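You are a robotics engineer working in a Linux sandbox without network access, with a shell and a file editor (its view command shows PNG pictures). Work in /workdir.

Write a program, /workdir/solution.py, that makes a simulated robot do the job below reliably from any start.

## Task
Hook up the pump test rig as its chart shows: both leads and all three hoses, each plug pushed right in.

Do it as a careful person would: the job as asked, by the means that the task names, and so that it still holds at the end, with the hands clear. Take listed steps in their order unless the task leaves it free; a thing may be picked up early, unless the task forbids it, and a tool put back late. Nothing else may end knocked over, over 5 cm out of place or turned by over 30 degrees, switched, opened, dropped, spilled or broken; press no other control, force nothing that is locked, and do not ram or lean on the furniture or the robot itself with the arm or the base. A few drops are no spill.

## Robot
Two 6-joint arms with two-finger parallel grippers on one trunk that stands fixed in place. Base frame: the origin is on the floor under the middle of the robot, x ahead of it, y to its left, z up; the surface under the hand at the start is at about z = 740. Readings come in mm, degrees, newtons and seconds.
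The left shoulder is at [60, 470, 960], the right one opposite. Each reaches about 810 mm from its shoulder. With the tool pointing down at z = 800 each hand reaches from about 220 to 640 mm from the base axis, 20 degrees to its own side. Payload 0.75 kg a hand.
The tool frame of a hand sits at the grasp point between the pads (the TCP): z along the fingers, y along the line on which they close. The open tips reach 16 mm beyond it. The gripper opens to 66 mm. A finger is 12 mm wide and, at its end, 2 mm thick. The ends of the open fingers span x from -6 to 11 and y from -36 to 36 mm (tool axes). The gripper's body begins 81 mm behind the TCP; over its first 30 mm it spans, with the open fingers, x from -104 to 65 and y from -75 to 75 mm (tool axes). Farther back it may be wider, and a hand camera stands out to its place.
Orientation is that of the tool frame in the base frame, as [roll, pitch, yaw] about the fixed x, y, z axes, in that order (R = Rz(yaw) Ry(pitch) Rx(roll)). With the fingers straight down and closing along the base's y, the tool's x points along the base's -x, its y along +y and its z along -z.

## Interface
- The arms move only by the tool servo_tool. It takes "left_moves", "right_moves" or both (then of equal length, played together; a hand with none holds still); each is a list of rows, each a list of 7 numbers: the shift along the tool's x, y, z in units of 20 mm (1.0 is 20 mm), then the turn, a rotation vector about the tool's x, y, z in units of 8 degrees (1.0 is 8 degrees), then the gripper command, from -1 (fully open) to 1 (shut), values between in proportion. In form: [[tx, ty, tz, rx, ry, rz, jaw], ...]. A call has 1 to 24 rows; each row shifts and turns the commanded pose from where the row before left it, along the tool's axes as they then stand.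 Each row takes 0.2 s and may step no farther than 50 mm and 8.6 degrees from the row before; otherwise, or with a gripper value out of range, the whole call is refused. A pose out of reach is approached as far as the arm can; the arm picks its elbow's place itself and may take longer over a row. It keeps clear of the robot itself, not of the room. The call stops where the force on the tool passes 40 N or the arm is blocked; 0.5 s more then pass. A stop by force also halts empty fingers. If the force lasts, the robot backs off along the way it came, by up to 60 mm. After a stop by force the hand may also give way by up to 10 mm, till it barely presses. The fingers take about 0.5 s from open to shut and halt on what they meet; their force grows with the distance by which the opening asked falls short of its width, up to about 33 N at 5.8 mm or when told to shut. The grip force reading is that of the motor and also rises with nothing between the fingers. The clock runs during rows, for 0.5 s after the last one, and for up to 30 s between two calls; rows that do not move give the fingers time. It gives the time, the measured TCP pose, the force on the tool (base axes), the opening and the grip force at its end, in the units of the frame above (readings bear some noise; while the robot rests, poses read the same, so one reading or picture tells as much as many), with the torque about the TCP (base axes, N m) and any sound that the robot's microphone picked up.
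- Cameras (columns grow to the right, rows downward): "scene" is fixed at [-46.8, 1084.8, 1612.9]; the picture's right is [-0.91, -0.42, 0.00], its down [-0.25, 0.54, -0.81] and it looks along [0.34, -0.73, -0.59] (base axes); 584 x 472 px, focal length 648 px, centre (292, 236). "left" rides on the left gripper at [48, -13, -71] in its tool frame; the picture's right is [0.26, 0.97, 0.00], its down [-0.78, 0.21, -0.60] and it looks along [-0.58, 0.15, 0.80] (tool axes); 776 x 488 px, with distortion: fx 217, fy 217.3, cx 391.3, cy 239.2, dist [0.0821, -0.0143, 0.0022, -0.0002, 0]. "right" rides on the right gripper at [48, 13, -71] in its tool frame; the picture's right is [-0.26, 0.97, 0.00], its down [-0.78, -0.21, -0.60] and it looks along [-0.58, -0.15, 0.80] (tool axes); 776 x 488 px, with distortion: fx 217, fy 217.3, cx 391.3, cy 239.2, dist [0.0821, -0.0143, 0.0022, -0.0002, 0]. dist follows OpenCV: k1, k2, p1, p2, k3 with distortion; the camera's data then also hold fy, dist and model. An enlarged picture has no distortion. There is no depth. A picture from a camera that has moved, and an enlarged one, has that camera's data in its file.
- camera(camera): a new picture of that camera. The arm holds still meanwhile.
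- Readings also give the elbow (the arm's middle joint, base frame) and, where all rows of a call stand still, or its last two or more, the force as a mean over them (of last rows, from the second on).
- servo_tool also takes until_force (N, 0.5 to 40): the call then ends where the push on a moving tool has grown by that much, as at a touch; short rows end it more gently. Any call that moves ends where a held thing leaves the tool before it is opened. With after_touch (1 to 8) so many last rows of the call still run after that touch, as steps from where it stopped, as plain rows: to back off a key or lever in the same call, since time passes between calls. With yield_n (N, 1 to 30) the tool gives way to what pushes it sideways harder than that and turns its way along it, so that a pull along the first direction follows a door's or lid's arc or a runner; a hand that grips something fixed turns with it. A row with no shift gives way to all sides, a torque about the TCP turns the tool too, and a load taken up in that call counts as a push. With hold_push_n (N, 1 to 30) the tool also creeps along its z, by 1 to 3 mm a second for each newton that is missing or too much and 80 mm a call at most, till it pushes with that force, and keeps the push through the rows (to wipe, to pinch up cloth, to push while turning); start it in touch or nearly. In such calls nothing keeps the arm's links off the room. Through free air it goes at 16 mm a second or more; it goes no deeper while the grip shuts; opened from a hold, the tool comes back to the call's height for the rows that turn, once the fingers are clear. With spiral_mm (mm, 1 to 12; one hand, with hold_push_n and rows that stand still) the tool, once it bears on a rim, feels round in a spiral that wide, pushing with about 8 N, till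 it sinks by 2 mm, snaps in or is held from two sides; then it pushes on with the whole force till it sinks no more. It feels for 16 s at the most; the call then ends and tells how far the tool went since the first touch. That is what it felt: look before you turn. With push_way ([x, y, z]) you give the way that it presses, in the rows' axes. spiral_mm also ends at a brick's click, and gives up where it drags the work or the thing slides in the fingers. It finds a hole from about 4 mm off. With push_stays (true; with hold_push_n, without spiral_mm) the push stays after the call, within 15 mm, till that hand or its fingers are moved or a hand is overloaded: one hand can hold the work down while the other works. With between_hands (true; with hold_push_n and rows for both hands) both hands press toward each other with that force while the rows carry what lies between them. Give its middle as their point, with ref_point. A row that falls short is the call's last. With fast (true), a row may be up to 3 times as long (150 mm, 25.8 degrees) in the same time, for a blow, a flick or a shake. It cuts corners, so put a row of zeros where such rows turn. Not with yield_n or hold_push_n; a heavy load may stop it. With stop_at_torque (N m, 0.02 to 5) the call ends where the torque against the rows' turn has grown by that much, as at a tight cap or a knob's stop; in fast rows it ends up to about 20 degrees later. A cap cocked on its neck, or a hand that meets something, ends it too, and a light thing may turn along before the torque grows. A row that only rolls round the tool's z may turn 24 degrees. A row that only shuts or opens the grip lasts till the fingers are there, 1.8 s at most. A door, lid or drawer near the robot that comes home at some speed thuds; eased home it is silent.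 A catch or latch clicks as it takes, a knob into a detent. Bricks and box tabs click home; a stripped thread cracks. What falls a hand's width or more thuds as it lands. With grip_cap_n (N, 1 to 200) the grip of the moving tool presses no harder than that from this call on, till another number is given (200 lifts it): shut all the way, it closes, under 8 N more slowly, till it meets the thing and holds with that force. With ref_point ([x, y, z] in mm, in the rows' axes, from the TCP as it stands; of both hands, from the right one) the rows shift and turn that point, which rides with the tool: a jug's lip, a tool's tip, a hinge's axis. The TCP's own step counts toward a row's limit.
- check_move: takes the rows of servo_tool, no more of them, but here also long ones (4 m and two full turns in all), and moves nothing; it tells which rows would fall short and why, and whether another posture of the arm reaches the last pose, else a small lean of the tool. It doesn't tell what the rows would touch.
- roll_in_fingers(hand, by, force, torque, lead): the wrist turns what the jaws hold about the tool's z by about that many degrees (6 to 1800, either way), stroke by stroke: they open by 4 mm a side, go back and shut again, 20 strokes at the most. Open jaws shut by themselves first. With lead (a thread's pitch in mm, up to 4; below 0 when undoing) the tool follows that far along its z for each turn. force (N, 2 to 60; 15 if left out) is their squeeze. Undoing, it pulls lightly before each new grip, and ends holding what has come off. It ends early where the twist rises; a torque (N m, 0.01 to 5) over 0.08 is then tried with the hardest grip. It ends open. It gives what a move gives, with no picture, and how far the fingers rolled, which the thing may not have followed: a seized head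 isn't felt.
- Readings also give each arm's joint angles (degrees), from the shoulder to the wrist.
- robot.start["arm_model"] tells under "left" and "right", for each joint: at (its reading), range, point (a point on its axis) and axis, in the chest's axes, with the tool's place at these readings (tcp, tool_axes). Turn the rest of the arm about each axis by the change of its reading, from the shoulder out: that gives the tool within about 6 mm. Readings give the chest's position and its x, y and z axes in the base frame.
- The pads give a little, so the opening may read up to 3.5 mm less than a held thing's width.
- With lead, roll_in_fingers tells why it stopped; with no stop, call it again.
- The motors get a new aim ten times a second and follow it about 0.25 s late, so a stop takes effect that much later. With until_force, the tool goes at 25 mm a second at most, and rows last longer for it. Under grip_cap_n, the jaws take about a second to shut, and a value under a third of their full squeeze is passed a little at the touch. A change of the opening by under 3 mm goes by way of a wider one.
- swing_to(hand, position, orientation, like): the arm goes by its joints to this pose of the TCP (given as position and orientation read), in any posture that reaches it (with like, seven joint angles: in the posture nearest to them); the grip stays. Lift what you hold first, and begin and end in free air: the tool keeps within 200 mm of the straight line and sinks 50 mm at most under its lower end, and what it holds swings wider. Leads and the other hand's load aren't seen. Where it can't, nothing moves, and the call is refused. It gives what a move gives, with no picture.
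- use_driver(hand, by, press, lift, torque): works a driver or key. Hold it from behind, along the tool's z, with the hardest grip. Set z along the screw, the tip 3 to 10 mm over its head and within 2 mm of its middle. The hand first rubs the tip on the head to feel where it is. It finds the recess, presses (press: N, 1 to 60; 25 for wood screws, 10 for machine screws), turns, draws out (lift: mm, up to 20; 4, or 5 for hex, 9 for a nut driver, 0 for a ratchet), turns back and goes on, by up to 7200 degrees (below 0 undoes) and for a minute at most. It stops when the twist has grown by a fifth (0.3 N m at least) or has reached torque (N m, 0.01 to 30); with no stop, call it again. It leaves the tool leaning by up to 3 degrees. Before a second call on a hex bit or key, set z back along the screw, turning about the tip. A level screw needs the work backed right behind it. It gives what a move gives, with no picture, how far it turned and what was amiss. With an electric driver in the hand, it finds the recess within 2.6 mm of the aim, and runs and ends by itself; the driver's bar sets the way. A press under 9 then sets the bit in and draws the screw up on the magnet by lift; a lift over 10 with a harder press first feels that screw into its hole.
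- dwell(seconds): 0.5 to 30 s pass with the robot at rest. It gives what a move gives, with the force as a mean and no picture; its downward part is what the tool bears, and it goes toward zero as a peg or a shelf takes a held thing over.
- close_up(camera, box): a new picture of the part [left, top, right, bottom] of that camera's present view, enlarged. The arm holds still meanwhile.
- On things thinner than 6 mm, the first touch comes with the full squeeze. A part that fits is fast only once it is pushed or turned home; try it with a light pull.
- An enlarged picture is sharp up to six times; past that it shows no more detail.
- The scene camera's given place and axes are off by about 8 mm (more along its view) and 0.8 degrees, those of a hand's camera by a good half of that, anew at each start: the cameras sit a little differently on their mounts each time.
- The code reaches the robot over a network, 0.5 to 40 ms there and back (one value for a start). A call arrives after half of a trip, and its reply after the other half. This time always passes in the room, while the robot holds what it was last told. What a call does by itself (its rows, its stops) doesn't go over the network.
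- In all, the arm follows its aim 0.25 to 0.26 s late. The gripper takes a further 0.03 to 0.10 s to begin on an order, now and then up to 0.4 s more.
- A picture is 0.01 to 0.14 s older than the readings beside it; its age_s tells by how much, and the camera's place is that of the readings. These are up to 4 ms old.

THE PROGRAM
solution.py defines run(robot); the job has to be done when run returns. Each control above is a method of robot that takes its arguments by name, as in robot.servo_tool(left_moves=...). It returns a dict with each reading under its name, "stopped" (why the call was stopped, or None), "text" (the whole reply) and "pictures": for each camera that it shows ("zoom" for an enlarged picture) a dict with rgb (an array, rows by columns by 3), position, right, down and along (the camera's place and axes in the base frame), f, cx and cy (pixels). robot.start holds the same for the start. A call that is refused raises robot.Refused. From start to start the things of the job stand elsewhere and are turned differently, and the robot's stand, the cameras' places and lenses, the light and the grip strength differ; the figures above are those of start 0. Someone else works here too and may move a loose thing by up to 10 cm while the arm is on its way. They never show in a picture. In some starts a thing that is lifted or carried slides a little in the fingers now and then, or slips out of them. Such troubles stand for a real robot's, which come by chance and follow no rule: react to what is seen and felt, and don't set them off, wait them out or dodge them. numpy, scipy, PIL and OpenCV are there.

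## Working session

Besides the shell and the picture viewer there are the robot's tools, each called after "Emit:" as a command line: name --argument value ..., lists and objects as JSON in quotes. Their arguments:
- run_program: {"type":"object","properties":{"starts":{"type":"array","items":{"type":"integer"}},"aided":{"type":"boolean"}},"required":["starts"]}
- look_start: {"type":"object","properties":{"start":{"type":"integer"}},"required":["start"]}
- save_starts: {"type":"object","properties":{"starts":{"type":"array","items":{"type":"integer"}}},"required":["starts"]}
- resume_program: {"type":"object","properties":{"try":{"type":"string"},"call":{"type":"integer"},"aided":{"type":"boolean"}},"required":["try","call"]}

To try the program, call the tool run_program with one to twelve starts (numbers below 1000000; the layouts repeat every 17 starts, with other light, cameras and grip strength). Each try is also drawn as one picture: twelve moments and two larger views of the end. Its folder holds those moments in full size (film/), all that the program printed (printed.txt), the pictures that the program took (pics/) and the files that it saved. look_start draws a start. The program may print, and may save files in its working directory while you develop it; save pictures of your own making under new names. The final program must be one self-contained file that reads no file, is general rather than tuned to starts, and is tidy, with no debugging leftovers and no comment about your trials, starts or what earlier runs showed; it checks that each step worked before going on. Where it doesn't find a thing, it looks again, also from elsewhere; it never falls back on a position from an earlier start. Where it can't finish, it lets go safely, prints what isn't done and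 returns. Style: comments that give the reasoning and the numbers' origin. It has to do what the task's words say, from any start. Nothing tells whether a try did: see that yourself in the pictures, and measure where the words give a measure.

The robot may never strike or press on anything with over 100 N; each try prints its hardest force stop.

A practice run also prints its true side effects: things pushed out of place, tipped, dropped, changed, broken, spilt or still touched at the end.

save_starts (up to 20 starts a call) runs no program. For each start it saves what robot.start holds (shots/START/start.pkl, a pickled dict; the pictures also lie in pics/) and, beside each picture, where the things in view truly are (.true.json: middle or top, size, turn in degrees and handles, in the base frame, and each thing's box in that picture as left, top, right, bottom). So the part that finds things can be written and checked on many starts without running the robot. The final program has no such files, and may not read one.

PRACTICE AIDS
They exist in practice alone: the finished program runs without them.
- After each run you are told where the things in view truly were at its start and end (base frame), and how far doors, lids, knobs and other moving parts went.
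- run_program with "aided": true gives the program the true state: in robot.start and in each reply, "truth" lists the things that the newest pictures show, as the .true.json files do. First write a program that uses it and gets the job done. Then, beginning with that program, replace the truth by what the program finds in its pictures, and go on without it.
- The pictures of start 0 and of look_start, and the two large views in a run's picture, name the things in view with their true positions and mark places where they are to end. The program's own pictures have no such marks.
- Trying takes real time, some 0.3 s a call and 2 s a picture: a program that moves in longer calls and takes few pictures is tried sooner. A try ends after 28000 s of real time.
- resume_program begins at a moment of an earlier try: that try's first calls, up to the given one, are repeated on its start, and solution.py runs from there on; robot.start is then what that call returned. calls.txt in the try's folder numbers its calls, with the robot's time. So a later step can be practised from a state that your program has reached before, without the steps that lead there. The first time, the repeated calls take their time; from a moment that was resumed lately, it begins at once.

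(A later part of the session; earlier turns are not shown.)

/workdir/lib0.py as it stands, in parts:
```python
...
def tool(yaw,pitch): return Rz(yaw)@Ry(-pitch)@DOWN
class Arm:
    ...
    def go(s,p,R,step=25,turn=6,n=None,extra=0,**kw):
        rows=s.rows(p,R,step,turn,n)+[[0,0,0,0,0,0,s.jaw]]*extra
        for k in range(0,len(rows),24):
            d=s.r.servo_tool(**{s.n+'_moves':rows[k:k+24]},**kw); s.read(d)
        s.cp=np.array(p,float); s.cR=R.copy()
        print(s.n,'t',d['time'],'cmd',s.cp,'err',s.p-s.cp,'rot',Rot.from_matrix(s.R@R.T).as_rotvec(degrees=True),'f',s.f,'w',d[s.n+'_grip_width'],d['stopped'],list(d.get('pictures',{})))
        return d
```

Emit:
run_program --starts '[0]'

```text
start 0: the program ran to its end; ended at 25 s after 36 calls; force stops 0; side effects: none; picture: runs/002_start0/film.png
truly, at the start (base frame, mm): red lead middle [328.0, 513.0, 743.0]; red power plug middle [443.0, 467.0, 748.0], turned -128.0 degrees; red power plug middle [399.0, 412.0, 748.0], turned -128.0 degrees; black lead middle [360.0, 279.0, 743.0]; black power plug middle [473.0, 328.0, 748.0], turned -83.0 degrees; black power plug middle [482.0, 259.0, 748.0], turned -83.0 degrees; blue hose middle [290.0, 243.0, 745.0]; blue hose plug middle [410.0, 205.0, 749.0], turned -123.0 degrees; blue hose plug middle [371.0, 148.0, 748.0], turned -124.0 degrees; yellow hose middle [338.0, 31.0, 744.0]; yellow hose plug middle [462.0, 47.0, 748.0], turned -99.0 degrees; yellow hose plug middle [452.0, -22.0, 748.0], turned -99.0 degrees; green hose middle [342.0, -143.0, 744.0]; green hose plug middle [444.0, -71.0, 748.0], turned -71.0 degrees; green hose plug middle [467.0, -137.0, 748.0], turned -71.0 degrees; cell pack middle [320.0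, -305.0, 748.0], turned 0.0 degrees
truly, at the end (base frame, mm): red lead middle [328.0, 513.0, 743.0]; red power plug middle [443.0, 467.0, 748.0], turned -128.0 degrees; red power plug middle [399.0, 412.0, 748.0], turned -128.0 degrees; black lead middle [360.0, 279.0, 743.0]; black power plug middle [473.0, 328.0, 748.0], turned -83.0 degrees; black power plug middle [482.0, 259.0, 748.0], turned -83.0 degrees; blue hose middle [290.0, 243.0, 745.0]; blue hose plug middle [410.0, 205.0, 749.0], turned -123.0 degrees; blue hose plug middle [371.0, 148.0, 748.0], turned -124.0 degrees; yellow hose middle [338.0, 31.0, 744.0]; yellow hose plug middle [462.0, 47.0, 748.0], turned -99.0 degrees; yellow hose plug middle [452.0, -22.0, 748.0], turned -99.0 degrees; green hose middle [342.0, -143.0, 744.0]; green hose plug middle [444.0, -71.0, 748.0], turned -71.0 degrees; green hose plug middle [467.0, -137.0, 748.0], turned -71.0 degrees; nozzle pack middle [460.0, -305.0, 749.0], turned 0.0 degrees

right t 8.4 cmd [450. -18. 830.] err [-4.3  0.7  2.7] rot [0.33 0.3  0.13] f [-3.  -4.3  1.7] w 65.9 None []
right t 9.1 cmd [450. -17. 830.] err [-3.6  0.6  2.2] rot [ 0.25  0.3  -0.03] f [-2.  -4.2  0.5] w 65.9 None []
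right t 9.9 cmd [450. -16. 830.] err [-2.6  0.4  2.5] rot [ 0.33  0.2  -0.17] f [-3.  -5.5  0.8] w 65.9 None []
right t 10.6 cmd [450. -15. 830.] err [-2.   0.6  3.1] rot [ 0.33  0.2  -0.17] f [-2.3 -5.   0.9] w 65.9 None []
right t 11.4 cmd [450. -16. 830.] err [-1.9  1.6  3.2] rot [ 0.25  0.2  -0.13] f [-2.4 -3.1  0.4] w 65.9 None []
right t 12.1 cmd [450. -17. 830.] err [-1.6  3.7  3.1] rot [0.49 0.2  0.04] f [1.1 1.4 0.4] w 65.9 None []
right t 12.9 cmd [450. -18. 830.] err [-2.5  3.1  0.5] rot [0.25 0.4  0.07] f [1.4 3.1 0.2] w 65.9 None []
right t 13.6 cmd [450. -19. 830.] err [-2.9  3.7  0. ] rot [0.16 0.4  0.11] f [0.8 2.3 0.7] w 65.9 None []
right t 14.3 cmd [450. -20. 830.] err [-2.7  4.3 -0.6] rot [0.16 0.4  0.21] f [1.7 2.5 0.4] w 65.9 None []
right t 15.1 cmd [450. -20. 831.] err [-2.9  4.  -2. ] rot [0.16 0.4  0.21] f [ 1.3  3.2 -0.9] w 65.9 None []
right t 15.8 cmd [450. -20. 832.] err [-3.4  3.5 -3.8] rot [-0.   0.5  0.2] f [2.  4.9 0.1] w 65.9 None []
right t 16.6 cmd [450. -20. 833.] err [-4.4  1.6 -7.1] rot [-0.33  0.7   0.17] f [ 2.6  4.3 -0.6] w 65.9 None []
right t 17.3 cmd [450. -20. 834.] err [-4.7  1.1 -8.6] rot [-0.42  0.8   0.22] f [ 2.6  4.7 -1.3] w 65.9 None []
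right t 18.1 cmd [450. -20. 835.] err [-4.8  0.8 -9.7] rot [-0.5   0.8   0.16] f [ 1.3  2.5 -1.5] w 65.9 None []
right t 18.8 cmd [450. -20. 834.] err [-4.7  0.8 -8.5] rot [-0.5   0.8   0.06] f [ 1.5  2.5 -0.1] w 65.9 None []
right t 19.6 cmd [450. -20. 833.] err [-4.7  0.7 -7.4] rot [-0.5   0.8   0.06] f [ 1.2  0.7 -1.4] w 65.9 None []
right t 20.3 cmd [450. -20. 832.] err [-4.6  0.8 -6.3] rot [-0.5   0.8   0.06] f [-0.7 -1.2  0. ] w 65.9 None []
right t 21.1 cmd [450. -20. 831.] err [-4.3  1.2 -4.8] rot [-0.33  0.7   0.17] f [ 0.7  1.4 -0.6] w 65.9 None []
right t 21.8 cmd [450. -20. 830.] err [-4.2  1.3 -3.7] rot [-0.25  0.7   0.13] f [ 1.4  2.1 -0.6] w 65.9 None []
left t 23.8 cmd [430. 330. 850.] err [0.9 0.  3.7] rot [-0.17  0.1   0.5 ] f [-0.1  0.5  1.3] w 66.4 None []
left t 25.0 cmd [440. 330. 800.] err [-2.5 -2.8  3.4] rot [-0.09  0.1  -0.15] f [-1.3  0.   1.5] w 66.4 None []
left hand would fall short: row 1 (row 1: joint 2 at its end (1 is at the shoulder); short by 130.0 mm and 0.0 degrees; no clear posture reaches the last pose from here)
```

```bash
cd /workdir; ls -R runs/002_start0 | head -60; head -90 runs/002_start0/printed.txt | cut -c1-260; head -20 runs/002_start0/calls.txt | cut -c1-200
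```

```text
runs/002_start0:
calls.txt
film
film.png
pics
printed.txt
solution.py

runs/002_start0/film:
00_0s.png
01_5s.png
02_5s.png
03_7s.png
04_7s.png
05_12s.png
06_12s.png
07_17s.png
08_17s.png
09_24s.png
10_24s.png
11_25s.png

runs/002_start0/pics:
000_left.json
000_left.png
000_right.json
000_right.png
000_scene.json
000_scene.png
006_right.json
006_right.png
008_right.json
008_right.png
009_zoom.json
009_zoom.png
010_scene.json
010_scene.png
011_zoom.json
011_zoom.png
036_left.json
036_left.png
038_left.json
038_left.png
039_zoom.json
039_zoom.png
left t 1.8 cmd [330. 420. 950.] err [ 3.3 -1.4  0.3] rot [-0.1  0.2  0.3] f [ 3.7 -2.  -0.6] w 66.4 None []
time: 1.8
left_position: [333.3, 418.6, 950.3]
left_orientation: [-179.9, -0.2, -179.7]
left_contact_force: [3.7, -2.0, -0.6]
left_ft_torque: [0.04, 0.03, 0.02]
left_grip_width: 66.4
left_gripper_force: 0.0
left_joint angles: [10.6, -10.9, 0.0, 123.6, 0.2, 67.5, 10.7]
left_elbow: [60.4, 469.3, 1265.3]
right_position: [286.0, 17.3, 1012.4]
right_orientation: [-178.5, -0.8, -179.6]
right_contact_force: [-2.1, -6.0, -3.4]
right_ft_torque: [0.04, -0.02, -0.01]
right_grip_width: 65.9
right_gripper_force: 0.1
right_joint angles: [65.1, 45.1, 0.0, 28.9, 0.1, 107.6, 64.7]
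right_elbow: [165.3, -239.2, 1131.5]
left joints allow a turn about the tool's z of: [180.0, -160.0]
chest position: [-0.1, 0.1, 959.9]
chest axes: [[1.0, 0.0, 0.0], [0.0, 1.0, 0.0], [0.0, 0.0, 1.0]]
right t 3.8 cmd [400. -20. 900.] err [-3.6  1.9 -3.1] rot [0.26 0.7  0.35] f [1.7 3.1 0.2] w 65.9 None []
time: 3.8
left_position: [332.9, 418.6, 950.4]
left_orientation: [-179.8, 0.0, -179.7]
left_contact_force: [3.2, -1.0, -0.2]
left_ft_torque: [0.02, 0.0, 0.05]
left_grip_width: 66.4
left_gripper_force: 0.1
left_joint angles: [10.5, -11.1, 0.0, 123.7, 0.2, 67.4, 10.7]
left_elbow: [61.1, 468.6, 1265.0]
right_position: [396.4, -18.1, 896.9]
right_orientation: [179.7, 29.3, -179.8]
right_contact_force: [1.7, 3.1, 0.2]
right_ft_torque: [0.04, 0.06, 0.02]
right_grip_width: 65.9
right_gripper_force: 0.0
right_joint angles: [62.1, 36.3, 0.0, 72.2, -29.7, 60.0, 74.3]
right_elbow: [167.6, -273.4, 1167.5]
right joints allow a turn about the tool's z of: [100.0, -250.0]
chest position: [-0.1, 0.1, 959.9]
chest axes: [[1.0, 0.0, 0.0], [0.0, 1.0, 0.0], [0.0, 0.0, 1.0]]
right t 4.5 cmd [400. -20. 900.] err [-3.1  1.9 -3.4] rot [0.26 0.5  0.45] f [2.1 2.3 0.1] w 65.9 None []
right t 5.3 cmd [400. -20. 900.] err [-3.1  1.8 -3.4] rot [0.26 0.5  0.45] f [1.4 3.2 0.1] w 65.9 None []
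taken
right t 6.7 cmd [450. -20. 830.] err [-6.2  0.1  3.4] rot [0.08 0.5  0.16] f [-2.2 -3.9  0.7] w 65.9 None []
3.33 times; it has an f, cx and cy of its own
{'position': array([364.7,  -7.6, 863.5]), 'right': array([0.21, 0.97, 0.15]), 'down': array([ 0.3 , -0.21,  0.93]), 'along': array([ 0.93, -0.15, -0.34]), 'f': 723.1, 'cx': 392.0, 'cy': 451.4, 'age_s': 0.042} (487, 776, 3)
right t 7.7 cmd [450. -19. 830.] err [-4.6  1.6  2.2] rot [0.25 0.3  0.07] f [-2.4 -4.3  1. ] w 65.9 None []
right t 8.4 cmd [450. -18. 830.] err [-4.3  0.7  2.7] rot [0.33 0.3  0.13] f [-3.  -4.3  1.7] w 65.9 None []
right t 9.1 cmd [450. -17. 830.] err [-3.6  0.6  2.2] rot [ 0.25  0.3  -0.03] f [-2.  -4.2  0.5] w 65.9 None []
right t 9.9 cmd [450. -16. 830.] err [-2.6  0.4  2.5] rot [ 0.33  0.2  -0.17] f [-3.  -5.5  0.8] w 65.9 None []
right t 10.6 cmd [450. -15. 830.] err [-2.   0.6  3.1] rot [ 0.33  0.2  -0.17] f [-2.3 -5.   0.9] w 65.9 None []
right t 11.4 cmd [450. -16. 830.] err [-1.9  1.6  3.2] rot [ 0.25  0.2  -0.13] f [-2.4 -3.1  0.4] w 65.9 None []
right t 12.1 cmd [450. -17. 830.] err [-1.6  3.7  3.1] rot [0.49 0.2  0.04] f [1.1 1.4 0.4] w 65.9 None []
right t 12.9 cmd [450. -18. 830.] err [-2.5  3.1  0.5] rot [0.25 0.4  0.07] f [1.4 3.1 0.2] w 65.9 None []
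right t 13.6 cmd [450. -19. 830.] err [-2.9  3.7  0. ] rot [0.16 0.4  0.11] f [0.8 2.3 0.7] w 65.9 None []
right t 14.3 cmd [450. -20. 830.] err [-2.7  4.3 -0.6] rot [0.16 0.4  0.21] f [1.7 2.5 0.4] w 65.9 None []
right t 15.1 cmd [450. -20. 831.] err [-2.9  4.  -2. ] rot [0.16 0.4  0.21] f [ 1.3  3.2 -0.9] w 65.9 None []
right t 15.8 cmd [450. -20. 832.] err [-3.4  3.5 -3.8] rot [-0.   0.5  0.2] f [2.  4.9 0.1] w 65.9 None []
right t 16.6 cmd [450. -20. 833.] err [-4.4  1.6 -7.1] rot [-0.33  0.7   0.17] f [ 2.6  4.3 -0.6] w 65.9 None []
right t 17.3 cmd [450. -20. 834.] err [-4.7  1.1 -8.6] rot [-0.42  0.8   0.22] f [ 2.6  4.7 -1.3] w 65.9 None []
right t 18.1 cmd [450. -20. 835.] err [-4.8  0.8 -9.7] rot [-0.5   0.8   0.16] f [ 1.3  2.5 -1.5] w 65.9 None []
right t 18.8 cmd [450. -20. 834.] err [-4.7  0.8 -8.5] rot [-0.5   0.8   0.06] f [ 1.5  2.5 -0.1] w 65.9 None []
right t 19.6 cmd [450. -20. 833.] err [-4.7  0.7 -7.4] rot [-0.5   0.8   0.06] f [ 1.2  0.7 -1.4] w 65.9 None []
right t 20.3 cmd [450. -20. 832.] err [-4.6  0.8 -6.3] rot [-0.5   0.8   0.06] f [-0.7 -1.2  0. ] w 65.9 None []
right t 21.1 cmd [450. -20. 831.] err [-4.3  1.2 -4.8] rot [-0.33  0.7   0.17] f [ 0.7  1.4 -0.6] w 65.9 None []
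right t 21.8 cmd [450. -20. 830.] err [-4.2  1.3 -3.7] rot [-0.25  0.7   0.13] f [ 1.4  2.1 -0.6] w 65.9 None []
left t 23.8 cmd [430. 330. 850.] err [0.9 0.  3.7] rot [-0.17  0.1   0.5 ] f [-0.1  0.5  1.3] w 66.4 None []
left t 25.0 cmd [440. 330. 800.] err [-2.5 -2.8  3.4] rot [-0.09  0.1  -0.15] f [-1.3  0.   1.5] w 66.4 None []
left hand would fall short: row 1 (row 1: joint 2 at its end (1 is at the shoulder); short by 130.0 mm and 0.0 degrees; no clear posture reaches the last pose from here)
1 1.8 s servo_tool
2 3.8 s servo_tool
3 4.5 s servo_tool
4 5.3 s servo_tool
5 5.3 s camera
6 6.7 s servo_tool
7 6.7 s camera
8 6.8 s close_up
9 6.8 s camera
10 6.9 s close_up
11 7.7 s servo_tool
12 8.4 s servo_tool
13 9.1 s servo_tool
14 9.9 s servo_tool
15 10.6 s servo_tool
16 11.4 s servo_tool
17 12.1 s servo_tool
18 12.9 s servo_tool
19 13.6 s servo_tool
20 14.3 s servo_tool
```

View /workdir/runs/002_start0/pics/006_right.png

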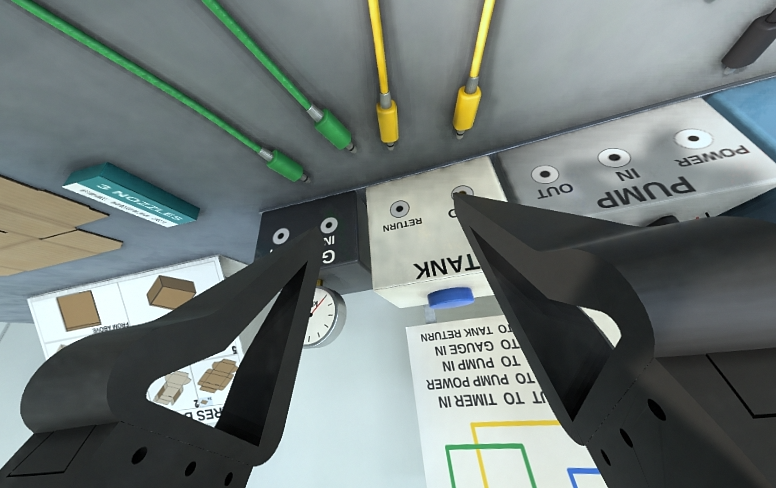

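View /workdir/runs/002_start0/pics/008_right.png

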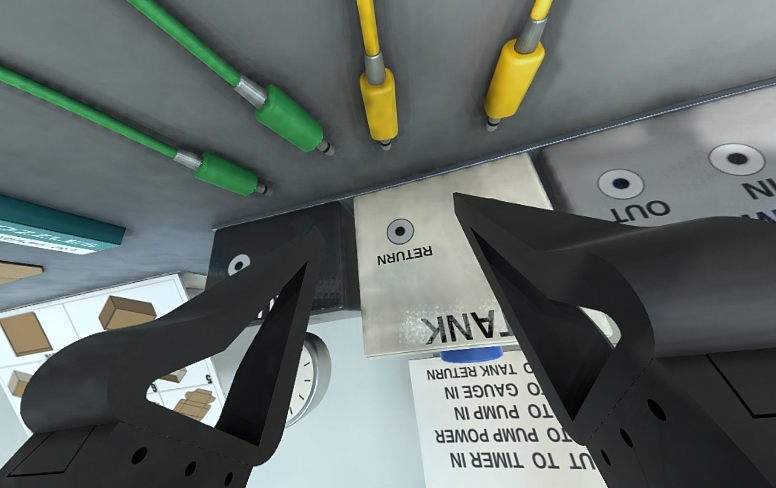

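View /workdir/runs/002_start0/pics/009_zoom.png

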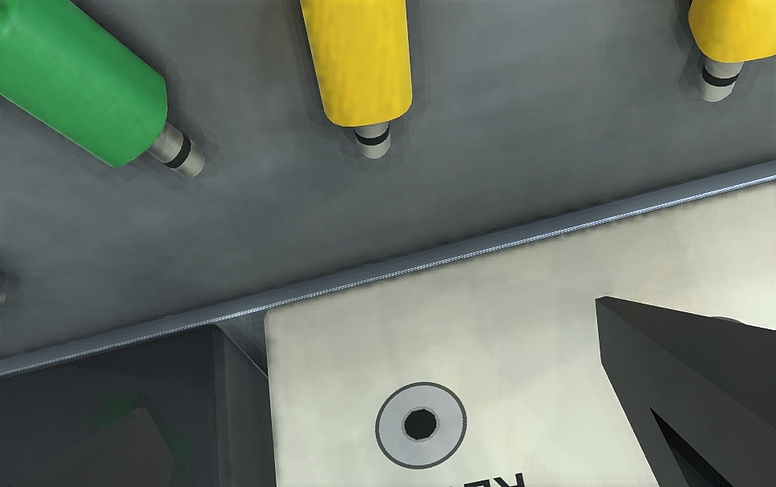

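View /workdir/runs/002_start0/pics/038_left.png

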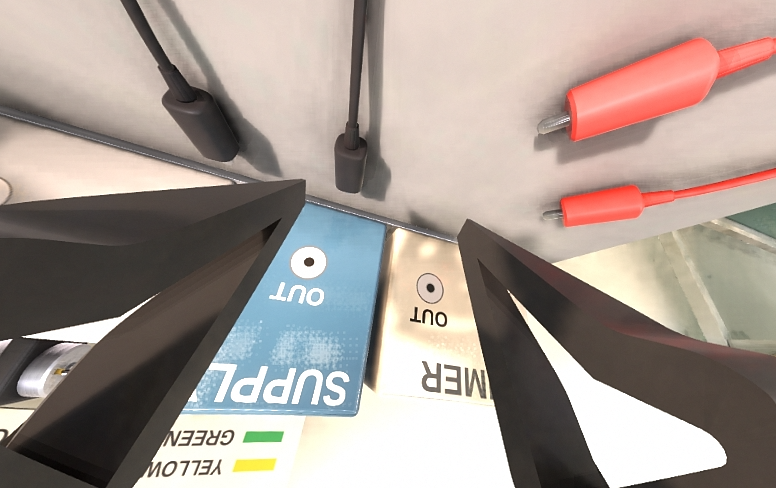

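View /workdir/runs/002_start0/pics/039_zoom.png

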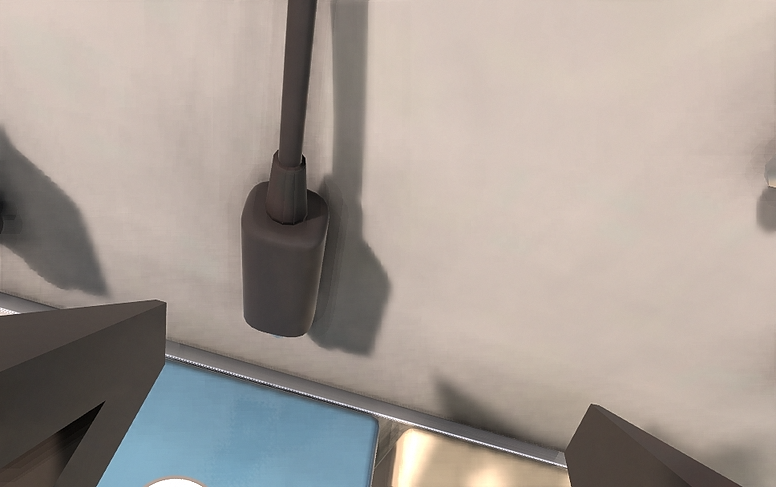

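View /workdir/runs/002_start0/film.png

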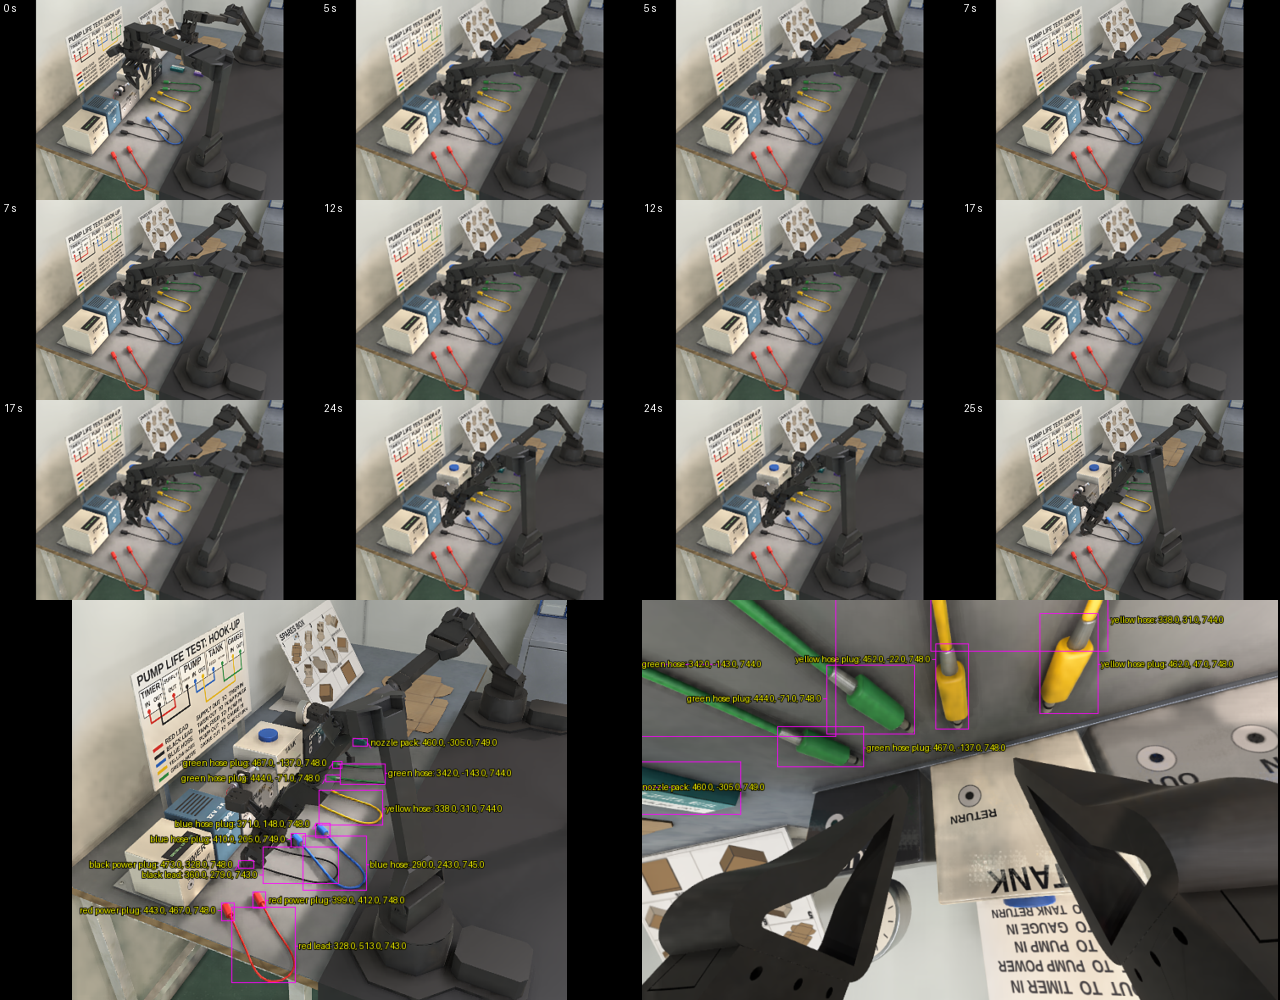

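```bash
cd /workdir; cat > e2.py <<'EOF'
def run(robot):
    L=Arm(robot,'left');R=Arm(robot,'right')
    log=[]
    def pic(a,zoom=None):
        d=robot.camera(camera=a.n) if zoom is None else robot.close_up(camera=a.n,box=zoom)
        log.append(dict(hand=a.n,read={k:v for k,v in a.d.items() if k not in('pictures','text')},pic=list(d['pictures'].values())[0],truth=d.get('truth'),keys=list(d)))
    L.go([330,520,1000],tool(0,0))
    for y,z,x,yaw,pitch in [(-250,950,380,0,15),(-100,950,380,0,15),(50,950,380,0,15),(100,860,400,0,35),(0,860,400,0,35),(-100,860,400,0,35),(-200,860,400,0,35),(-200,820,430,25,35),(-100,820,430,-25,35),(0,820,430,25,25),(50,800,440,0,40),(-50,800,440,0,40),(-150,800,440,0,40)]:
        R.go([x,y,z],tool(yaw,pitch),extra=1); pic(R)
    for j in (-0.3,0.5,1):
        R.jaw=j; R.go(R.cp,R.cR,extra=3); pic(R)
    R.jaw=-1
    R.go([330,-150,900],tool(0,20)); R.go([330,-400,1000],tool(0,0))
    for y,z,x,yaw,pitch in [(400,950,380,0,15),(250,950,380,0,15),(100,950,380,0,15),(0,860,400,0,35),(100,860,400,0,35),(200,860,400,0,35),(300,860,400,0,35),(400,860,400,0,35),(400,820,430,-25,35),(300,820,430,25,35),(200,820,430,-25,25),(150,800,440,0,40),(250,800,440,0,40),(350,800,440,0,40)]:
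        L.go([x,y,z],tool(yaw,pitch),extra=1); pic(L)
    for j in (-0.3,0.5,1):
        L.jaw=j; L.go(L.cp,L.cR,extra=3); pic(L)
    pickle.dump(log,open('log.pkl','wb'))
    print(log[-1]['keys'])
EOF
cat lib0.py e2.py > solution.py
```

```text
(no output)
```

Emit:
run_program --starts '[0,1,3,10]' --aided true

```text
start 0: the program ran to its end; ended at 68 s after 69 calls; force stops 0; side effects: none; picture: runs/003_start0/film.png
truly, at the start (base frame, mm): red lead middle [328.0, 513.0, 743.0]; red power plug middle [443.0, 467.0, 748.0], turned -128.0 degrees; red power plug middle [399.0, 412.0, 748.0], turned -128.0 degrees; black lead middle [360.0, 279.0, 743.0]; black power plug middle [473.0, 328.0, 748.0], turned -83.0 degrees; black power plug middle [482.0, 259.0, 748.0], turned -83.0 degrees; blue hose middle [290.0, 243.0, 745.0]; blue hose plug middle [410.0, 205.0, 749.0], turned -123.0 degrees; blue hose plug middle [371.0, 148.0, 748.0], turned -124.0 degrees; yellow hose middle [338.0, 31.0, 744.0]; yellow hose plug middle [462.0, 47.0, 748.0], turned -99.0 degrees; yellow hose plug middle [452.0, -22.0, 748.0], turned -99.0 degrees; green hose middle [342.0, -143.0, 744.0]; green hose plug middle [444.0, -71.0, 748.0], turned -71.0 degrees; green hose plug middle [467.0, -137.0, 748.0], turned -71.0 degrees; cell pack middle [320.0, -305.0, 748.0], turned 0.0 degrees
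truly, at the end (base frame, mm): red lead middle [328.0, 513.0, 743.0]; red power plug middle [443.0, 467.0, 748.0], turned -128.0 degrees; red power plug middle [399.0, 412.0, 748.0], turned -128.0 degrees; black lead middle [360.0, 279.0, 743.0]; black power plug middle [473.0, 328.0, 748.0], turned -83.0 degrees; black power plug middle [482.0, 259.0, 748.0], turned -83.0 degrees; blue hose middle [290.0, 243.0, 745.0]; blue hose plug middle [410.0, 205.0, 749.0], turned -123.0 degrees; blue hose plug middle [371.0, 148.0, 748.0], turned -124.0 degrees; yellow hose middle [338.0, 31.0, 744.0]; yellow hose plug middle [462.0, 47.0, 748.0], turned -99.0 degrees; yellow hose plug middle [452.0, -22.0, 748.0], turned -99.0 degrees; green hose middle [342.0, -143.0, 744.0]; green hose plug middle [444.0, -71.0, 748.0], turned -71.0 degrees; green hose plug middle [467.0, -137.0, 748.0], turned -71.0 degrees; brown spares box inner wall middle [395.0, -405.0, 741.0], turned to -0.0 degrees (shut 90.0, open 0.0)
truly, parts that move: brown spares box inner wall turns from 90 (shut) to 0 (open) degrees: -0 at the start, -0 to -0 on the way, -0 at the end
  800.] err [ -9.2 -10.7  -0.1] rot [0.4  2.4  0.01] f [ 0.9  2.2 -1.4] w 42.8 None []
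right t 31.1 cmd [ 440. -150.  800.] err [ -9.7 -11.5  -0.3] rot [ 0.08  2.6  -0.04] f [ 0.   0.6 -2.6] w 16.9 None []
right t 32.7 cmd [ 440. -150.  800.] err [ -9.1 -11.7   0.3] rot [0.  2.4 0. ] f [ 0.6  1.3 -1. ] w 0.0 None []
right t 34.5 cmd [ 330. -150.  900.] err [ -1.2 -16.2   4.1] rot [-0.37  2.2  -0.33] f [ 0.8 -0.2 -1.8] w 65.9 None []
right t 37.3 cmd [ 330. -400. 1000.] err [ -2.6 -12.6   3.8] rot [1.19 2.8  0.17] f [-0.7  0.4 -1.1] w 65.9 None []
left t 39.2 cmd [380. 400. 950.] err [2.4 0.7 3.5] rot [-0.39 -0.3  -0.2 ] f [-0.4  0.8  0.9] w 66.4 None []
left t 41.2 cmd [380. 250. 950.] err [-0.3  3.6 -0.3] rot [0.19 0.1  0.05] f [-2.5  2.7 -0.9] w 66.4 None []
left t 43.2 cmd [380. 100. 950.] err [ 0.6  3.8 -1.8] rot [ 0.58 -0.   -0.04] f [-2.4  4.2 -0.9] w 66.4 None []
left t 45.2 cmd [400.   0. 860.] err [ 1.6  3.7 -1.5] rot [ 0.98 -0.    0.29] f [-2.3  5.4  0.9] w 66.4 None []
left t 46.8 cmd [400. 100. 860.] err [-0.1  1.1 -7. ] rot [ 1.23  0.19 -0.04] f [ 1.1 -3.3 -1.9] w 66.4 None []
left t 48.4 cmd [400. 200. 860.] err [ 1.6  0.1 -6.1] rot [ 0.82  0.2  -0.03] f [ 2.3 -3.4 -1.6] w 66.4 None []
left t 50.0 cmd [400. 300. 860.] err [ 1.  -1.4 -1.5] rot [-0.   0.1  0.4] f [ 2.5 -2.5 -1.3] w 66.4 None []
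left t 51.6 cmd [400. 400. 860.] err [-1.1 -3.4 -0.1] rot [-0.16  0.1   0.29] f [ 2.4 -1.  -1.9] w 66.4 None []
left t 53.0 cmd [430. 400. 820.] err [-22.   -2.9  25.1] rot [-0.01  0.53 14.59] f [-2.8  0.7  0.9] w 66.4 None []
left t 55.6 cmd [430. 300. 820.] err [ 5.8  5.9 24.6] rot [ 0.2   0.6  14.64] f [-2.1  2.8  0.8] w 66.4 None []
left t 58.2 cmd [430. 200. 820.] err [28.9  6.3 24.9] rot [ 0.5   0.37 14.97] f [-3.7  2.3  0.4] w 66.4 None []
left t 60.0 cmd [440. 150. 800.] err [42.2 14.6 23.1] rot [ 0.55  0.58 15.01] f [-2.4  2.9  1.9] w 66.4 None []
left t 61.6 cmd [440. 250. 800.] err [19.2  4.9 19. ] rot [ 0.77  0.7  14.7 ] f [ 1.9 -2.9 -1.5] w 66.4 None []
left t 63.2 cmd [440. 350. 800.] err [-6.7 -0.5 22.5] rot [ 0.38  0.65 14.68] f [ 2.4 -3.2 -2.1] w 66.4 None []
left t 64.8 cmd [440. 350. 800.] err [-7.6 -1.  21.6] rot [ 0.26  1.04 14.62] f [ 1.1 -0.8 -3.6] w 43.0 None []
left t 66.4 cmd [440. 350. 800.] err [-7.7 -0.8 21.7] rot [ 0.26  1.04 14.62] f [ 1.5 -0.7 -3.1] w 16.9 None []
left t 68.0 cmd [440. 350. 800.] err [-7.7 -0.7 21.8] rot [ 0.26  1.04 14.62] f [ 1.3 -1.3 -3. ] w 0.0 None []
['stopped', 'text', 'taken', 'truth', 'pictures']

start 1: the program ran to its end; ended at 68 s after 69 calls; force stops 0; side effects: none; picture: runs/003_start1/film.png
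truly, at the start (base frame, mm): red lead middle [358.0, 455.0, 743.0]; red power plug middle [482.0, 451.0, 748.0], turned -108.0 degrees; red power plug middle [460.0, 384.0, 748.0], turned -108.0 degrees; black lead middle [353.0, 198.0, 743.0]; black power plug middle [434.0, 292.0, 748.0], turned -57.0 degrees; black power plug middle [472.0, 233.0, 748.0], turned -57.0 degrees; blue hose middle [397.0, 92.0, 744.0]; blue hose plug middle [508.0, 151.0, 748.0], turned -78.0 degrees; blue hose plug middle [522.0, 83.0, 748.0], turned -78.0 degrees; yellow hose middle [314.0, -34.0, 744.0]; yellow hose plug middle [439.0, -32.0, 748.0], turned -105.0 degrees; yellow hose plug middle [420.0, -100.0, 748.0], turned -105.0 degrees; green hose middle [333.0, -191.0, 744.0]; green hose plug middle [455.0, -163.0, 748.0], turned -93.0 degrees; green hose plug middle [451.0, -233.0, 748.0], turned -93.0 degrees; cell pack middle [370.0, -355.0, 748.0], turned 0.0 degrees
truly, at the end (base frame, mm): red lead middle [358.0, 455.0, 743.0]; red power plug middle [482.0, 451.0, 748.0], turned -108.0 degrees; red power plug middle [460.0, 384.0, 748.0], turned -108.0 degrees; black lead middle [353.0, 198.0, 743.0]; black power plug middle [434.0, 292.0, 748.0], turned -57.0 degrees; black power plug middle [472.0, 233.0, 748.0], turned -57.0 degrees; blue hose middle [397.0, 92.0, 744.0]; blue hose plug middle [508.0, 151.0, 748.0], turned -78.0 degrees; blue hose plug middle [522.0, 83.0, 748.0], turned -78.0 degrees; yellow hose middle [314.0, -34.0, 744.0]; yellow hose plug middle [439.0, -32.0, 748.0], turned -105.0 degrees; yellow hose plug middle [420.0, -100.0, 748.0], turned -105.0 degrees; green hose middle [333.0, -191.0, 744.0]; green hose plug middle [455.0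, -163.0, 748.0], turned -93.0 degrees; green hose plug middle [451.0, -233.0, 748.0], turned -93.0 degrees; cell pack middle [370.0, -355.0, 748.0], turned 0.0 degrees
truly, parts that move: brown spares box inner wall turns from 90 (shut) to 0 (open) degrees: -0 at the start, -0 to -0 on the way, -0 at the end
29.7 cmd [ 440. -150.  800.] err [-2.3 -7.5 -5.6] rot [0.08 0.4  0.26] f [ 2.8  2.4 -2. ] w 42.9 None []
right t 31.3 cmd [ 440. -150.  800.] err [-2.4 -7.7 -5.4] rot [0.08 0.4  0.26] f [ 2.4  2.9 -2.3] w 16.0 None []
right t 32.7 cmd [ 440. -150.  800.] err [-2.4 -7.7 -5.4] rot [0.08 0.3  0.26] f [ 1.2  3.1 -1.9] w 0.0 None []
right t 34.5 cmd [ 330. -150.  900.] err [ -0.5 -12.3  -6.4] rot [-0.09 -0.1  -0.23] f [ 0.4  1.2 -1.8] w 65.9 None []
right t 37.4 cmd [ 330. -400. 1000.] err [-4.4 -9.4 -9. ] rot [0.8 0.7 0.1] f [-0.4 -0.3 -1.9] w 65.9 None []
left t 39.4 cmd [380. 400. 950.] err [0.7 0.1 3.5] rot [-0.58 -0.2  -0.06] f [0.8 0.6 2.2] w 66.0 None []
left t 41.4 cmd [380. 250. 950.] err [-1.   3.1 -0.7] rot [ 0.   0.3 -0.2] f [-2.1  1.8 -0.5] w 66.0 None []
left t 43.4 cmd [380. 100. 950.] err [ 0.   2.8 -1. ] rot [ 0.29  0.2  -0.22] f [-2.1  3.7 -0.8] w 66.0 None []
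left t 45.4 cmd [400.   0. 860.] err [1.4 3.4 0.1] rot [0.74 0.3  0.01] f [-1.8  5.2  0.2] w 66.0 None []
left t 47.0 cmd [400. 100. 860.] err [-1.2 -1.1 -7.3] rot [ 1.07  0.59 -0.36] f [ 2.5 -3.9 -2.1] w 66.0 None []
left t 48.5 cmd [400. 200. 860.] err [ 0.3 -2.2 -2.7] rot [ 0.66  0.5  -0.34] f [ 2.1 -2.9 -1.3] w 66.0 None []
left t 50.1 cmd [400. 300. 860.] err [ 1.1 -3.  -0.9] rot [-0.16  0.3   0.19] f [ 1.6 -2.4 -1.9] w 66.0 None []
left t 51.7 cmd [400. 400. 860.] err [ 1.8 -4.1 -1.8] rot [-0.58  0.3   0.1 ] f [ 3.7 -1.5 -1.5] w 66.0 None []
left t 52.9 cmd [430. 400. 820.] err [-20.3  -4.   24.9] rot [-0.32  0.63 14.56] f [-2.9  1.7  1.7] w 66.0 None []
left t 55.5 cmd [430. 300. 820.] err [ 7.7  5.4 26. ] rot [-0.01  0.47 14.87] f [-1.4  2.1  0.6] w 66.0 None []
left t 58.1 cmd [430. 200. 820.] err [31.5  5.3 25. ] rot [ 0.21  0.67 15.1 ] f [-3.4  1.7  1. ] w 66.0 None []
left t 60.0 cmd [440. 150. 800.] err [47.  13.  24.6] rot [ 0.37  0.76 14.98] f [-1.   3.1  0.9] w 66.0 None []
left t 61.6 cmd [440. 250. 800.] err [20.3  5.2 18.7] rot [ 0.5   0.97 14.71] f [ 2.9 -2.  -1.6] w 66.0 None []
left t 63.2 cmd [440. 350. 800.] err [-3.9  0.3 21.6] rot [ 0.21  0.83 14.75] f [ 2.3 -1.7 -1.7] w 66.0 None []
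left t 64.8 cmd [440. 350. 800.] err [-3.8 -0.1 21.6] rot [ 0.07  0.72 14.33] f [ 2.4 -2.3 -0.8] w 43.1 None []
left t 66.4 cmd [440. 350. 800.] err [-4.8  0.6 21.5] rot [ 0.01  1.11 14.73] f [ 2.2 -1.6 -2.9] w 17.2 None []
left t 68.0 cmd [440. 350. 800.] err [-4.3  0.4 21.5] rot [-0.06  1.1  14.36] f [ 2.5 -1.1 -1.7] w 0.0 None []
['stopped', 'text', 'taken', 'truth', 'pictures']

start 3: the program ran to its end; ended at 67 s after 69 calls; force stops 1, the hardest at 42 N; side effects: none; picture: runs/003_start3/film.png
truly, at the start (base frame, mm): red lead middle [286.0, 348.0, 743.0]; red power plug middle [407.0, 327.0, 748.0], turned -117.0 degrees; red power plug middle [376.0, 264.0, 748.0], turned -117.0 degrees; black lead middle [271.0, 206.0, 743.0]; black power plug middle [395.0, 205.0, 748.0], turned -107.0 degrees; black power plug middle [374.0, 138.0, 748.0], turned -107.0 degrees; blue hose middle [299.0, 7.0, 744.0]; blue hose plug middle [423.0, 26.0, 748.0], turned -98.0 degrees; blue hose plug middle [413.0, -43.0, 748.0], turned -98.0 degrees; yellow hose middle [278.0, -232.0, 744.0]; yellow hose plug middle [348.0, -129.0, 748.0], turned -50.0 degrees; yellow hose plug middle [393.0, -182.0, 748.0], turned -50.0 degrees; green hose middle [270.0, -337.0, 744.0]; green hose plug middle [365.0, -256.0, 748.0], turned -66.0 degrees; green hose plug middle [394.0, -320.0, 748.0], turned -66.0 degrees; nozzle pack middle [410.0, -455.0, 749.0], turned 0.0 degrees
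truly, at the end (base frame, mm): red lead middle [286.0, 348.0, 743.0]; red power plug middle [407.0, 327.0, 748.0], turned -117.0 degrees; red power plug middle [376.0, 264.0, 748.0], turned -117.0 degrees; black lead middle [271.0, 206.0, 743.0]; black power plug middle [395.0, 205.0, 748.0], turned -107.0 degrees; black power plug middle [374.0, 138.0, 748.0], turned -107.0 degrees; blue hose middle [299.0, 7.0, 744.0]; blue hose plug middle [423.0, 26.0, 748.0], turned -98.0 degrees; blue hose plug middle [413.0, -43.0, 748.0], turned -98.0 degrees; yellow hose middle [278.0, -232.0, 744.0]; yellow hose plug middle [348.0, -129.0, 748.0], turned -50.0 degrees; yellow hose plug middle [393.0, -182.0, 748.0], turned -50.0 degrees; green hose middle [270.0, -337.0, 744.0]; green hose plug middle [365.0, -256.0, 748.0], turned -66.0 degrees; green hose plug middle [394.0, -320.0, 748.0], turned -66.0 degrees; cell pack middle [270.0, -455.0, 748.0], turned 0.0 degrees
.4   0.21] f [ 0.9  2.2 -2.6] w 16.9 None []
right t 32.5 cmd [ 440. -150.  800.] err [ -2.8 -11.2  -1.2] rot [-0.31  1.    0.45] f [ 2.5  2.2 -1.6] w 0.2 None []
right t 34.2 cmd [ 330. -150.  900.] err [ -0.7 -17.2  -2.5] rot [-0.56  1.   -0.4 ] f [ 0.9 -0.3 -2.2] w 66.2 None []
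right t 37.0 cmd [ 330. -400. 1000.] err [ -2.  -13.2  -2.1] rot [0.5  1.8  0.09] f [ 0.1 -0.3 -1.8] w 66.2 None []
left t 38.9 cmd [380. 400. 950.] err [ 0.7 -1.7  2. ] rot [-1.06 -0.   -0.08] f [0.7 0.2 2.1] w 65.8 None []
left t 40.8 cmd [380. 250. 950.] err [-2.5  1.3 -1. ] rot [-0.39  0.6  -0.1 ] f [-2.5  3.1 -0.8] w 65.8 None []
left t 42.8 cmd [380. 100. 950.] err [-1.6  2.2  0.1] rot [-0.1   0.5  -0.23] f [-3.6  3.8 -1. ] w 65.8 None []
left t 44.9 cmd [400.   0. 860.] err [-0.5  1.1  1.2] rot [0.25 0.5  0.07] f [-2.5  2.4  0. ] w 65.8 None []
left t 46.4 cmd [400. 100. 860.] err [-1.8 -3.  -6. ] rot [ 0.5   0.7  -0.16] f [ 1.7 -4.1 -2.5] w 65.8 None []
left t 48.0 cmd [400. 200. 860.] err [-2.  -3.8 -3.3] rot [ 0.08  0.6  -0.14] f [ 3.  -3.5 -2.2] w 65.8 None []
left t 49.6 cmd [400. 300. 860.] err [-1.5 -4.5 -1.5] rot [-0.66  0.5   0.14] f [ 1.6 -1.9 -1.8] w 65.8 None []
left t 51.1 cmd [400. 400. 860.] err [-0.3 -5.7 -2.2] rot [-0.99  0.49  0.12] f [ 3.3 -1.8 -0.9] w 65.8 None []
left t 52.4 cmd [430. 400. 820.] err [-22.3  -5.6  24.8] rot [-0.42  0.87 15.14] f [-2.6  0.4  1.7] w 65.8 None []
left t 55.0 cmd [430. 300. 820.] err [ 6.7  2.2 25.8] rot [-0.29  0.77 15.21] f [-2.5  2.   0.1] w 65.8 None []
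left t 57.5 cmd [430. 200. 820.] err [30.1  4.  25.7] rot [-0.14  0.78 15.53] f [-2.5  2.2  0.9] w 65.8 None []
left t 58.9 cmd [440. 150. 800.] err [21.7 34.8 36.8] rot [1.19 9.92 2.32] f [ 1.4 -2.1 -0.8] w 65.1 stopped in row 4 (left hand): the force on the tool passed its limit at 42 N (the readings are from after the stop); the commanded pose is now the measured one []
left t 60.4 cmd [440. 250. 800.] err [17.  34.8 37.3] rot [ 0.95 10.42  2.99] f [ 3.5 -2.1 -2.4] w 65.9 None []
left t 62.0 cmd [440. 350. 800.] err [13.2 33.4 40.4] rot [ 0.63 10.41  2.67] f [ 2.7 -1.5 -2.3] w 65.9 None []
left t 63.5 cmd [440. 350. 800.] err [12.5 33.4 40.1] rot [ 0.46 10.51  2.65] f [ 1.3 -1.9 -2. ] w 43.2 None []
left t 65.1 cmd [440. 350. 800.] err [12.7 33.7 40.5] rot [ 0.74 10.21  2.43] f [ 2.9 -1.  -1.5] w 16.8 None []
left t 66.7 cmd [440. 350. 800.] err [12.2 34.3 40.6] rot [ 0.72 10.32  2.72] f [ 2.3 -0.1 -2.3] w 0.0 None []
['stopped', 'text', 'taken', 'truth', 'pictures']

start 10: the program ran to its end; ended at 68 s after 69 calls; force stops 0; side effects: none; picture: runs/003_start10/film.png
truly, at the start (base frame, mm): red lead middle [337.0, 357.0, 743.0]; red power plug middle [460.0, 339.0, 748.0], turned -115.0 degrees; red power plug middle [430.0, 275.0, 748.0], turned -115.0 degrees; black lead middle [324.0, 102.0, 743.0]; black power plug middle [431.0, 164.0, 748.0], turned -76.0 degrees; black power plug middle [448.0, 97.0, 748.0], turned -76.0 degrees; blue hose middle [349.0, -16.0, 744.0]; blue hose plug middle [471.0, 11.0, 748.0], turned -94.0 degrees; blue hose plug middle [466.0, -59.0, 748.0], turned -94.0 degrees; yellow hose middle [305.0, -205.0, 744.0]; yellow hose plug middle [383.0, -107.0, 748.0], turned -55.0 degrees;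 yellow hose plug middle [424.0, -165.0, 748.0], turned -55.0 degrees; green hose middle [272.0, -204.0, 748.0]; green hose plug middle [390.0, -248.0, 749.0], turned -129.0 degrees; green hose plug middle [346.0, -306.0, 749.0], turned -125.0 degrees
truly, at the end (base frame, mm): red lead middle [337.0, 357.0, 743.0]; red power plug middle [460.0, 339.0, 748.0], turned -115.0 degrees; red power plug middle [430.0, 275.0, 748.0], turned -115.0 degrees; black lead middle [324.0, 102.0, 743.0]; black power plug middle [431.0, 164.0, 748.0], turned -76.0 degrees; black power plug middle [448.0, 97.0, 748.0], turned -76.0 degrees; blue hose middle [349.0, -16.0, 744.0]; blue hose plug middle [471.0, 11.0, 748.0], turned -94.0 degrees; blue hose plug middle [466.0, -59.0, 748.0], turned -94.0 degrees; yellow hose middle [305.0, -205.0, 744.0]; yellow hose plug middle [383.0, -107.0, 748.0], turned -55.0 degrees; yellow hose plug middle [424.0, -165.0, 748.0], turned -55.0 degrees; green hose middle [272.0, -204.0, 748.0]; green hose plug middle [390.0, -248.0, 749.0], turned -129.0 degrees; green hose plug middle [346.0, -306.0, 749.0], turned -125.0 degrees; cell pack middle [320.0, -455.0, 748.0], turned 0.0 degrees
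rr [ -6.  -14.5   0.2] rot [-0.16  2.4  -0.13] f [ 2.3  1.3 -1.5] w 43.1 None []
right t 31.7 cmd [ 440. -150.  800.] err [ -5.7 -13.4   0.5] rot [-0.09  2.3   0.44] f [ 1.4  2.7 -1.7] w 16.9 None []
right t 33.2 cmd [ 440. -150.  800.] err [ -5.9 -14.2   0.7] rot [-0.16  2.3  -0.03] f [ 2.1  2.9 -1. ] w 0.1 None []
right t 35.0 cmd [ 330. -150.  900.] err [ -1.7 -19.6   1.6] rot [-0.66  2.5  -0.23] f [-0.1  0.4 -2.4] w 65.9 None []
right t 37.7 cmd [ 330. -400. 1000.] err [ -0.3 -15.2   1.6] rot [ 0.8   2.7  -0.12] f [ 0.2 -0.1 -2.5] w 65.9 None []
left t 39.6 cmd [380. 400. 950.] err [ 1.2 -0.8  2.4] rot [-0.97 -0.4  -0.26] f [ 0.7 -0.3  2. ] w 66.1 None []
left t 41.6 cmd [380. 250. 950.] err [-2.1  2.3  0.1] rot [-0.39  0.2  -0.3 ] f [-2.2  2.7 -1. ] w 66.1 None []
left t 43.6 cmd [380. 100. 950.] err [0.6 1.4 0.3] rot [ 0.   0.1 -0.3] f [-2.4  4.3 -0.7] w 66.1 None []
left t 45.5 cmd [400.   0. 860.] err [1.9 2.6 1. ] rot [0.16 0.1  0.31] f [-1.9  4.3  1.5] w 66.1 None []
left t 47.1 cmd [400. 100. 860.] err [ 0.  -1.2 -6. ] rot [ 0.49  0.4  -0.06] f [ 1.6 -3.9 -1.2] w 66.1 None []
left t 48.6 cmd [400. 200. 860.] err [-0.7 -2.5 -3. ] rot [ 0.33  0.4  -0.17] f [ 1.4 -2.4 -1.3] w 66.1 None []
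left t 50.2 cmd [400. 300. 860.] err [ 0.2 -5.1 -1.9] rot [-0.49  0.3   0.16] f [ 2.  -2.5 -2.2] w 66.1 None []
left t 51.8 cmd [400. 400. 860.] err [ 0.8 -5.3 -1.8] rot [-0.82  0.29  0.13] f [ 2.1 -0.7 -1.4] w 66.1 None []
left t 52.9 cmd [430. 400. 820.] err [-20.6  -5.3  25.2] rot [-0.48  0.67 14.94] f [-2.4  0.4  1. ] w 66.1 None []
left t 55.5 cmd [430. 300. 820.] err [ 7.6  2.8 25.9] rot [-0.28  0.89 15.17] f [-2.   2.7  0.7] w 66.1 None []
left t 58.1 cmd [430. 200. 820.] err [32.1  4.  26.2] rot [-0.14  0.78 15.33] f [-3.4  1.9  0.6] w 66.1 None []
left t 59.8 cmd [440. 150. 800.] err [46.9 12.  25.9] rot [-0.02  0.71 15.26] f [-1.8  2.8  1. ] w 66.1 None []
left t 61.4 cmd [440. 250. 800.] err [20.3  4.  20.4] rot [ 0.27  0.95 15.22] f [ 2.4 -3.2 -1.6] w 66.1 None []
left t 62.9 cmd [440. 350. 800.] err [-4.2 -1.2 21.8] rot [-0.11  0.8  15.1 ] f [ 2.6 -1.8 -1.1] w 66.1 None []
left t 64.5 cmd [440. 350. 800.] err [-4.7 -1.  21.5] rot [-0.01  0.71 14.96] f [ 2.4 -1.7 -1.2] w 43.0 None []
left t 66.1 cmd [440. 350. 800.] err [-4.9 -0.8 21.5] rot [-0.11  0.8  15.1 ] f [ 1.7 -0.7 -2. ] w 16.9 None []
left t 67.6 cmd [440. 350. 800.] err [-4.6 -0.7 21.9] rot [-0.17  0.69 15.04] f [ 2.2 -2.1 -1.1] w 0.0 None []
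['stopped', 'text', 'taken', 'truth', 'pictures']
```

```bash
cd /workdir; ls runs runs/*start0 | head -40
```

```text
runs:
002_start0
003_start0
003_start1
003_start10
003_start3

runs/002_start0:
calls.txt
film
film.png
pics
printed.txt
solution.py

runs/003_start0:
calls.txt
film
film.png
log.pkl
pics
printed.txt
solution.py
```

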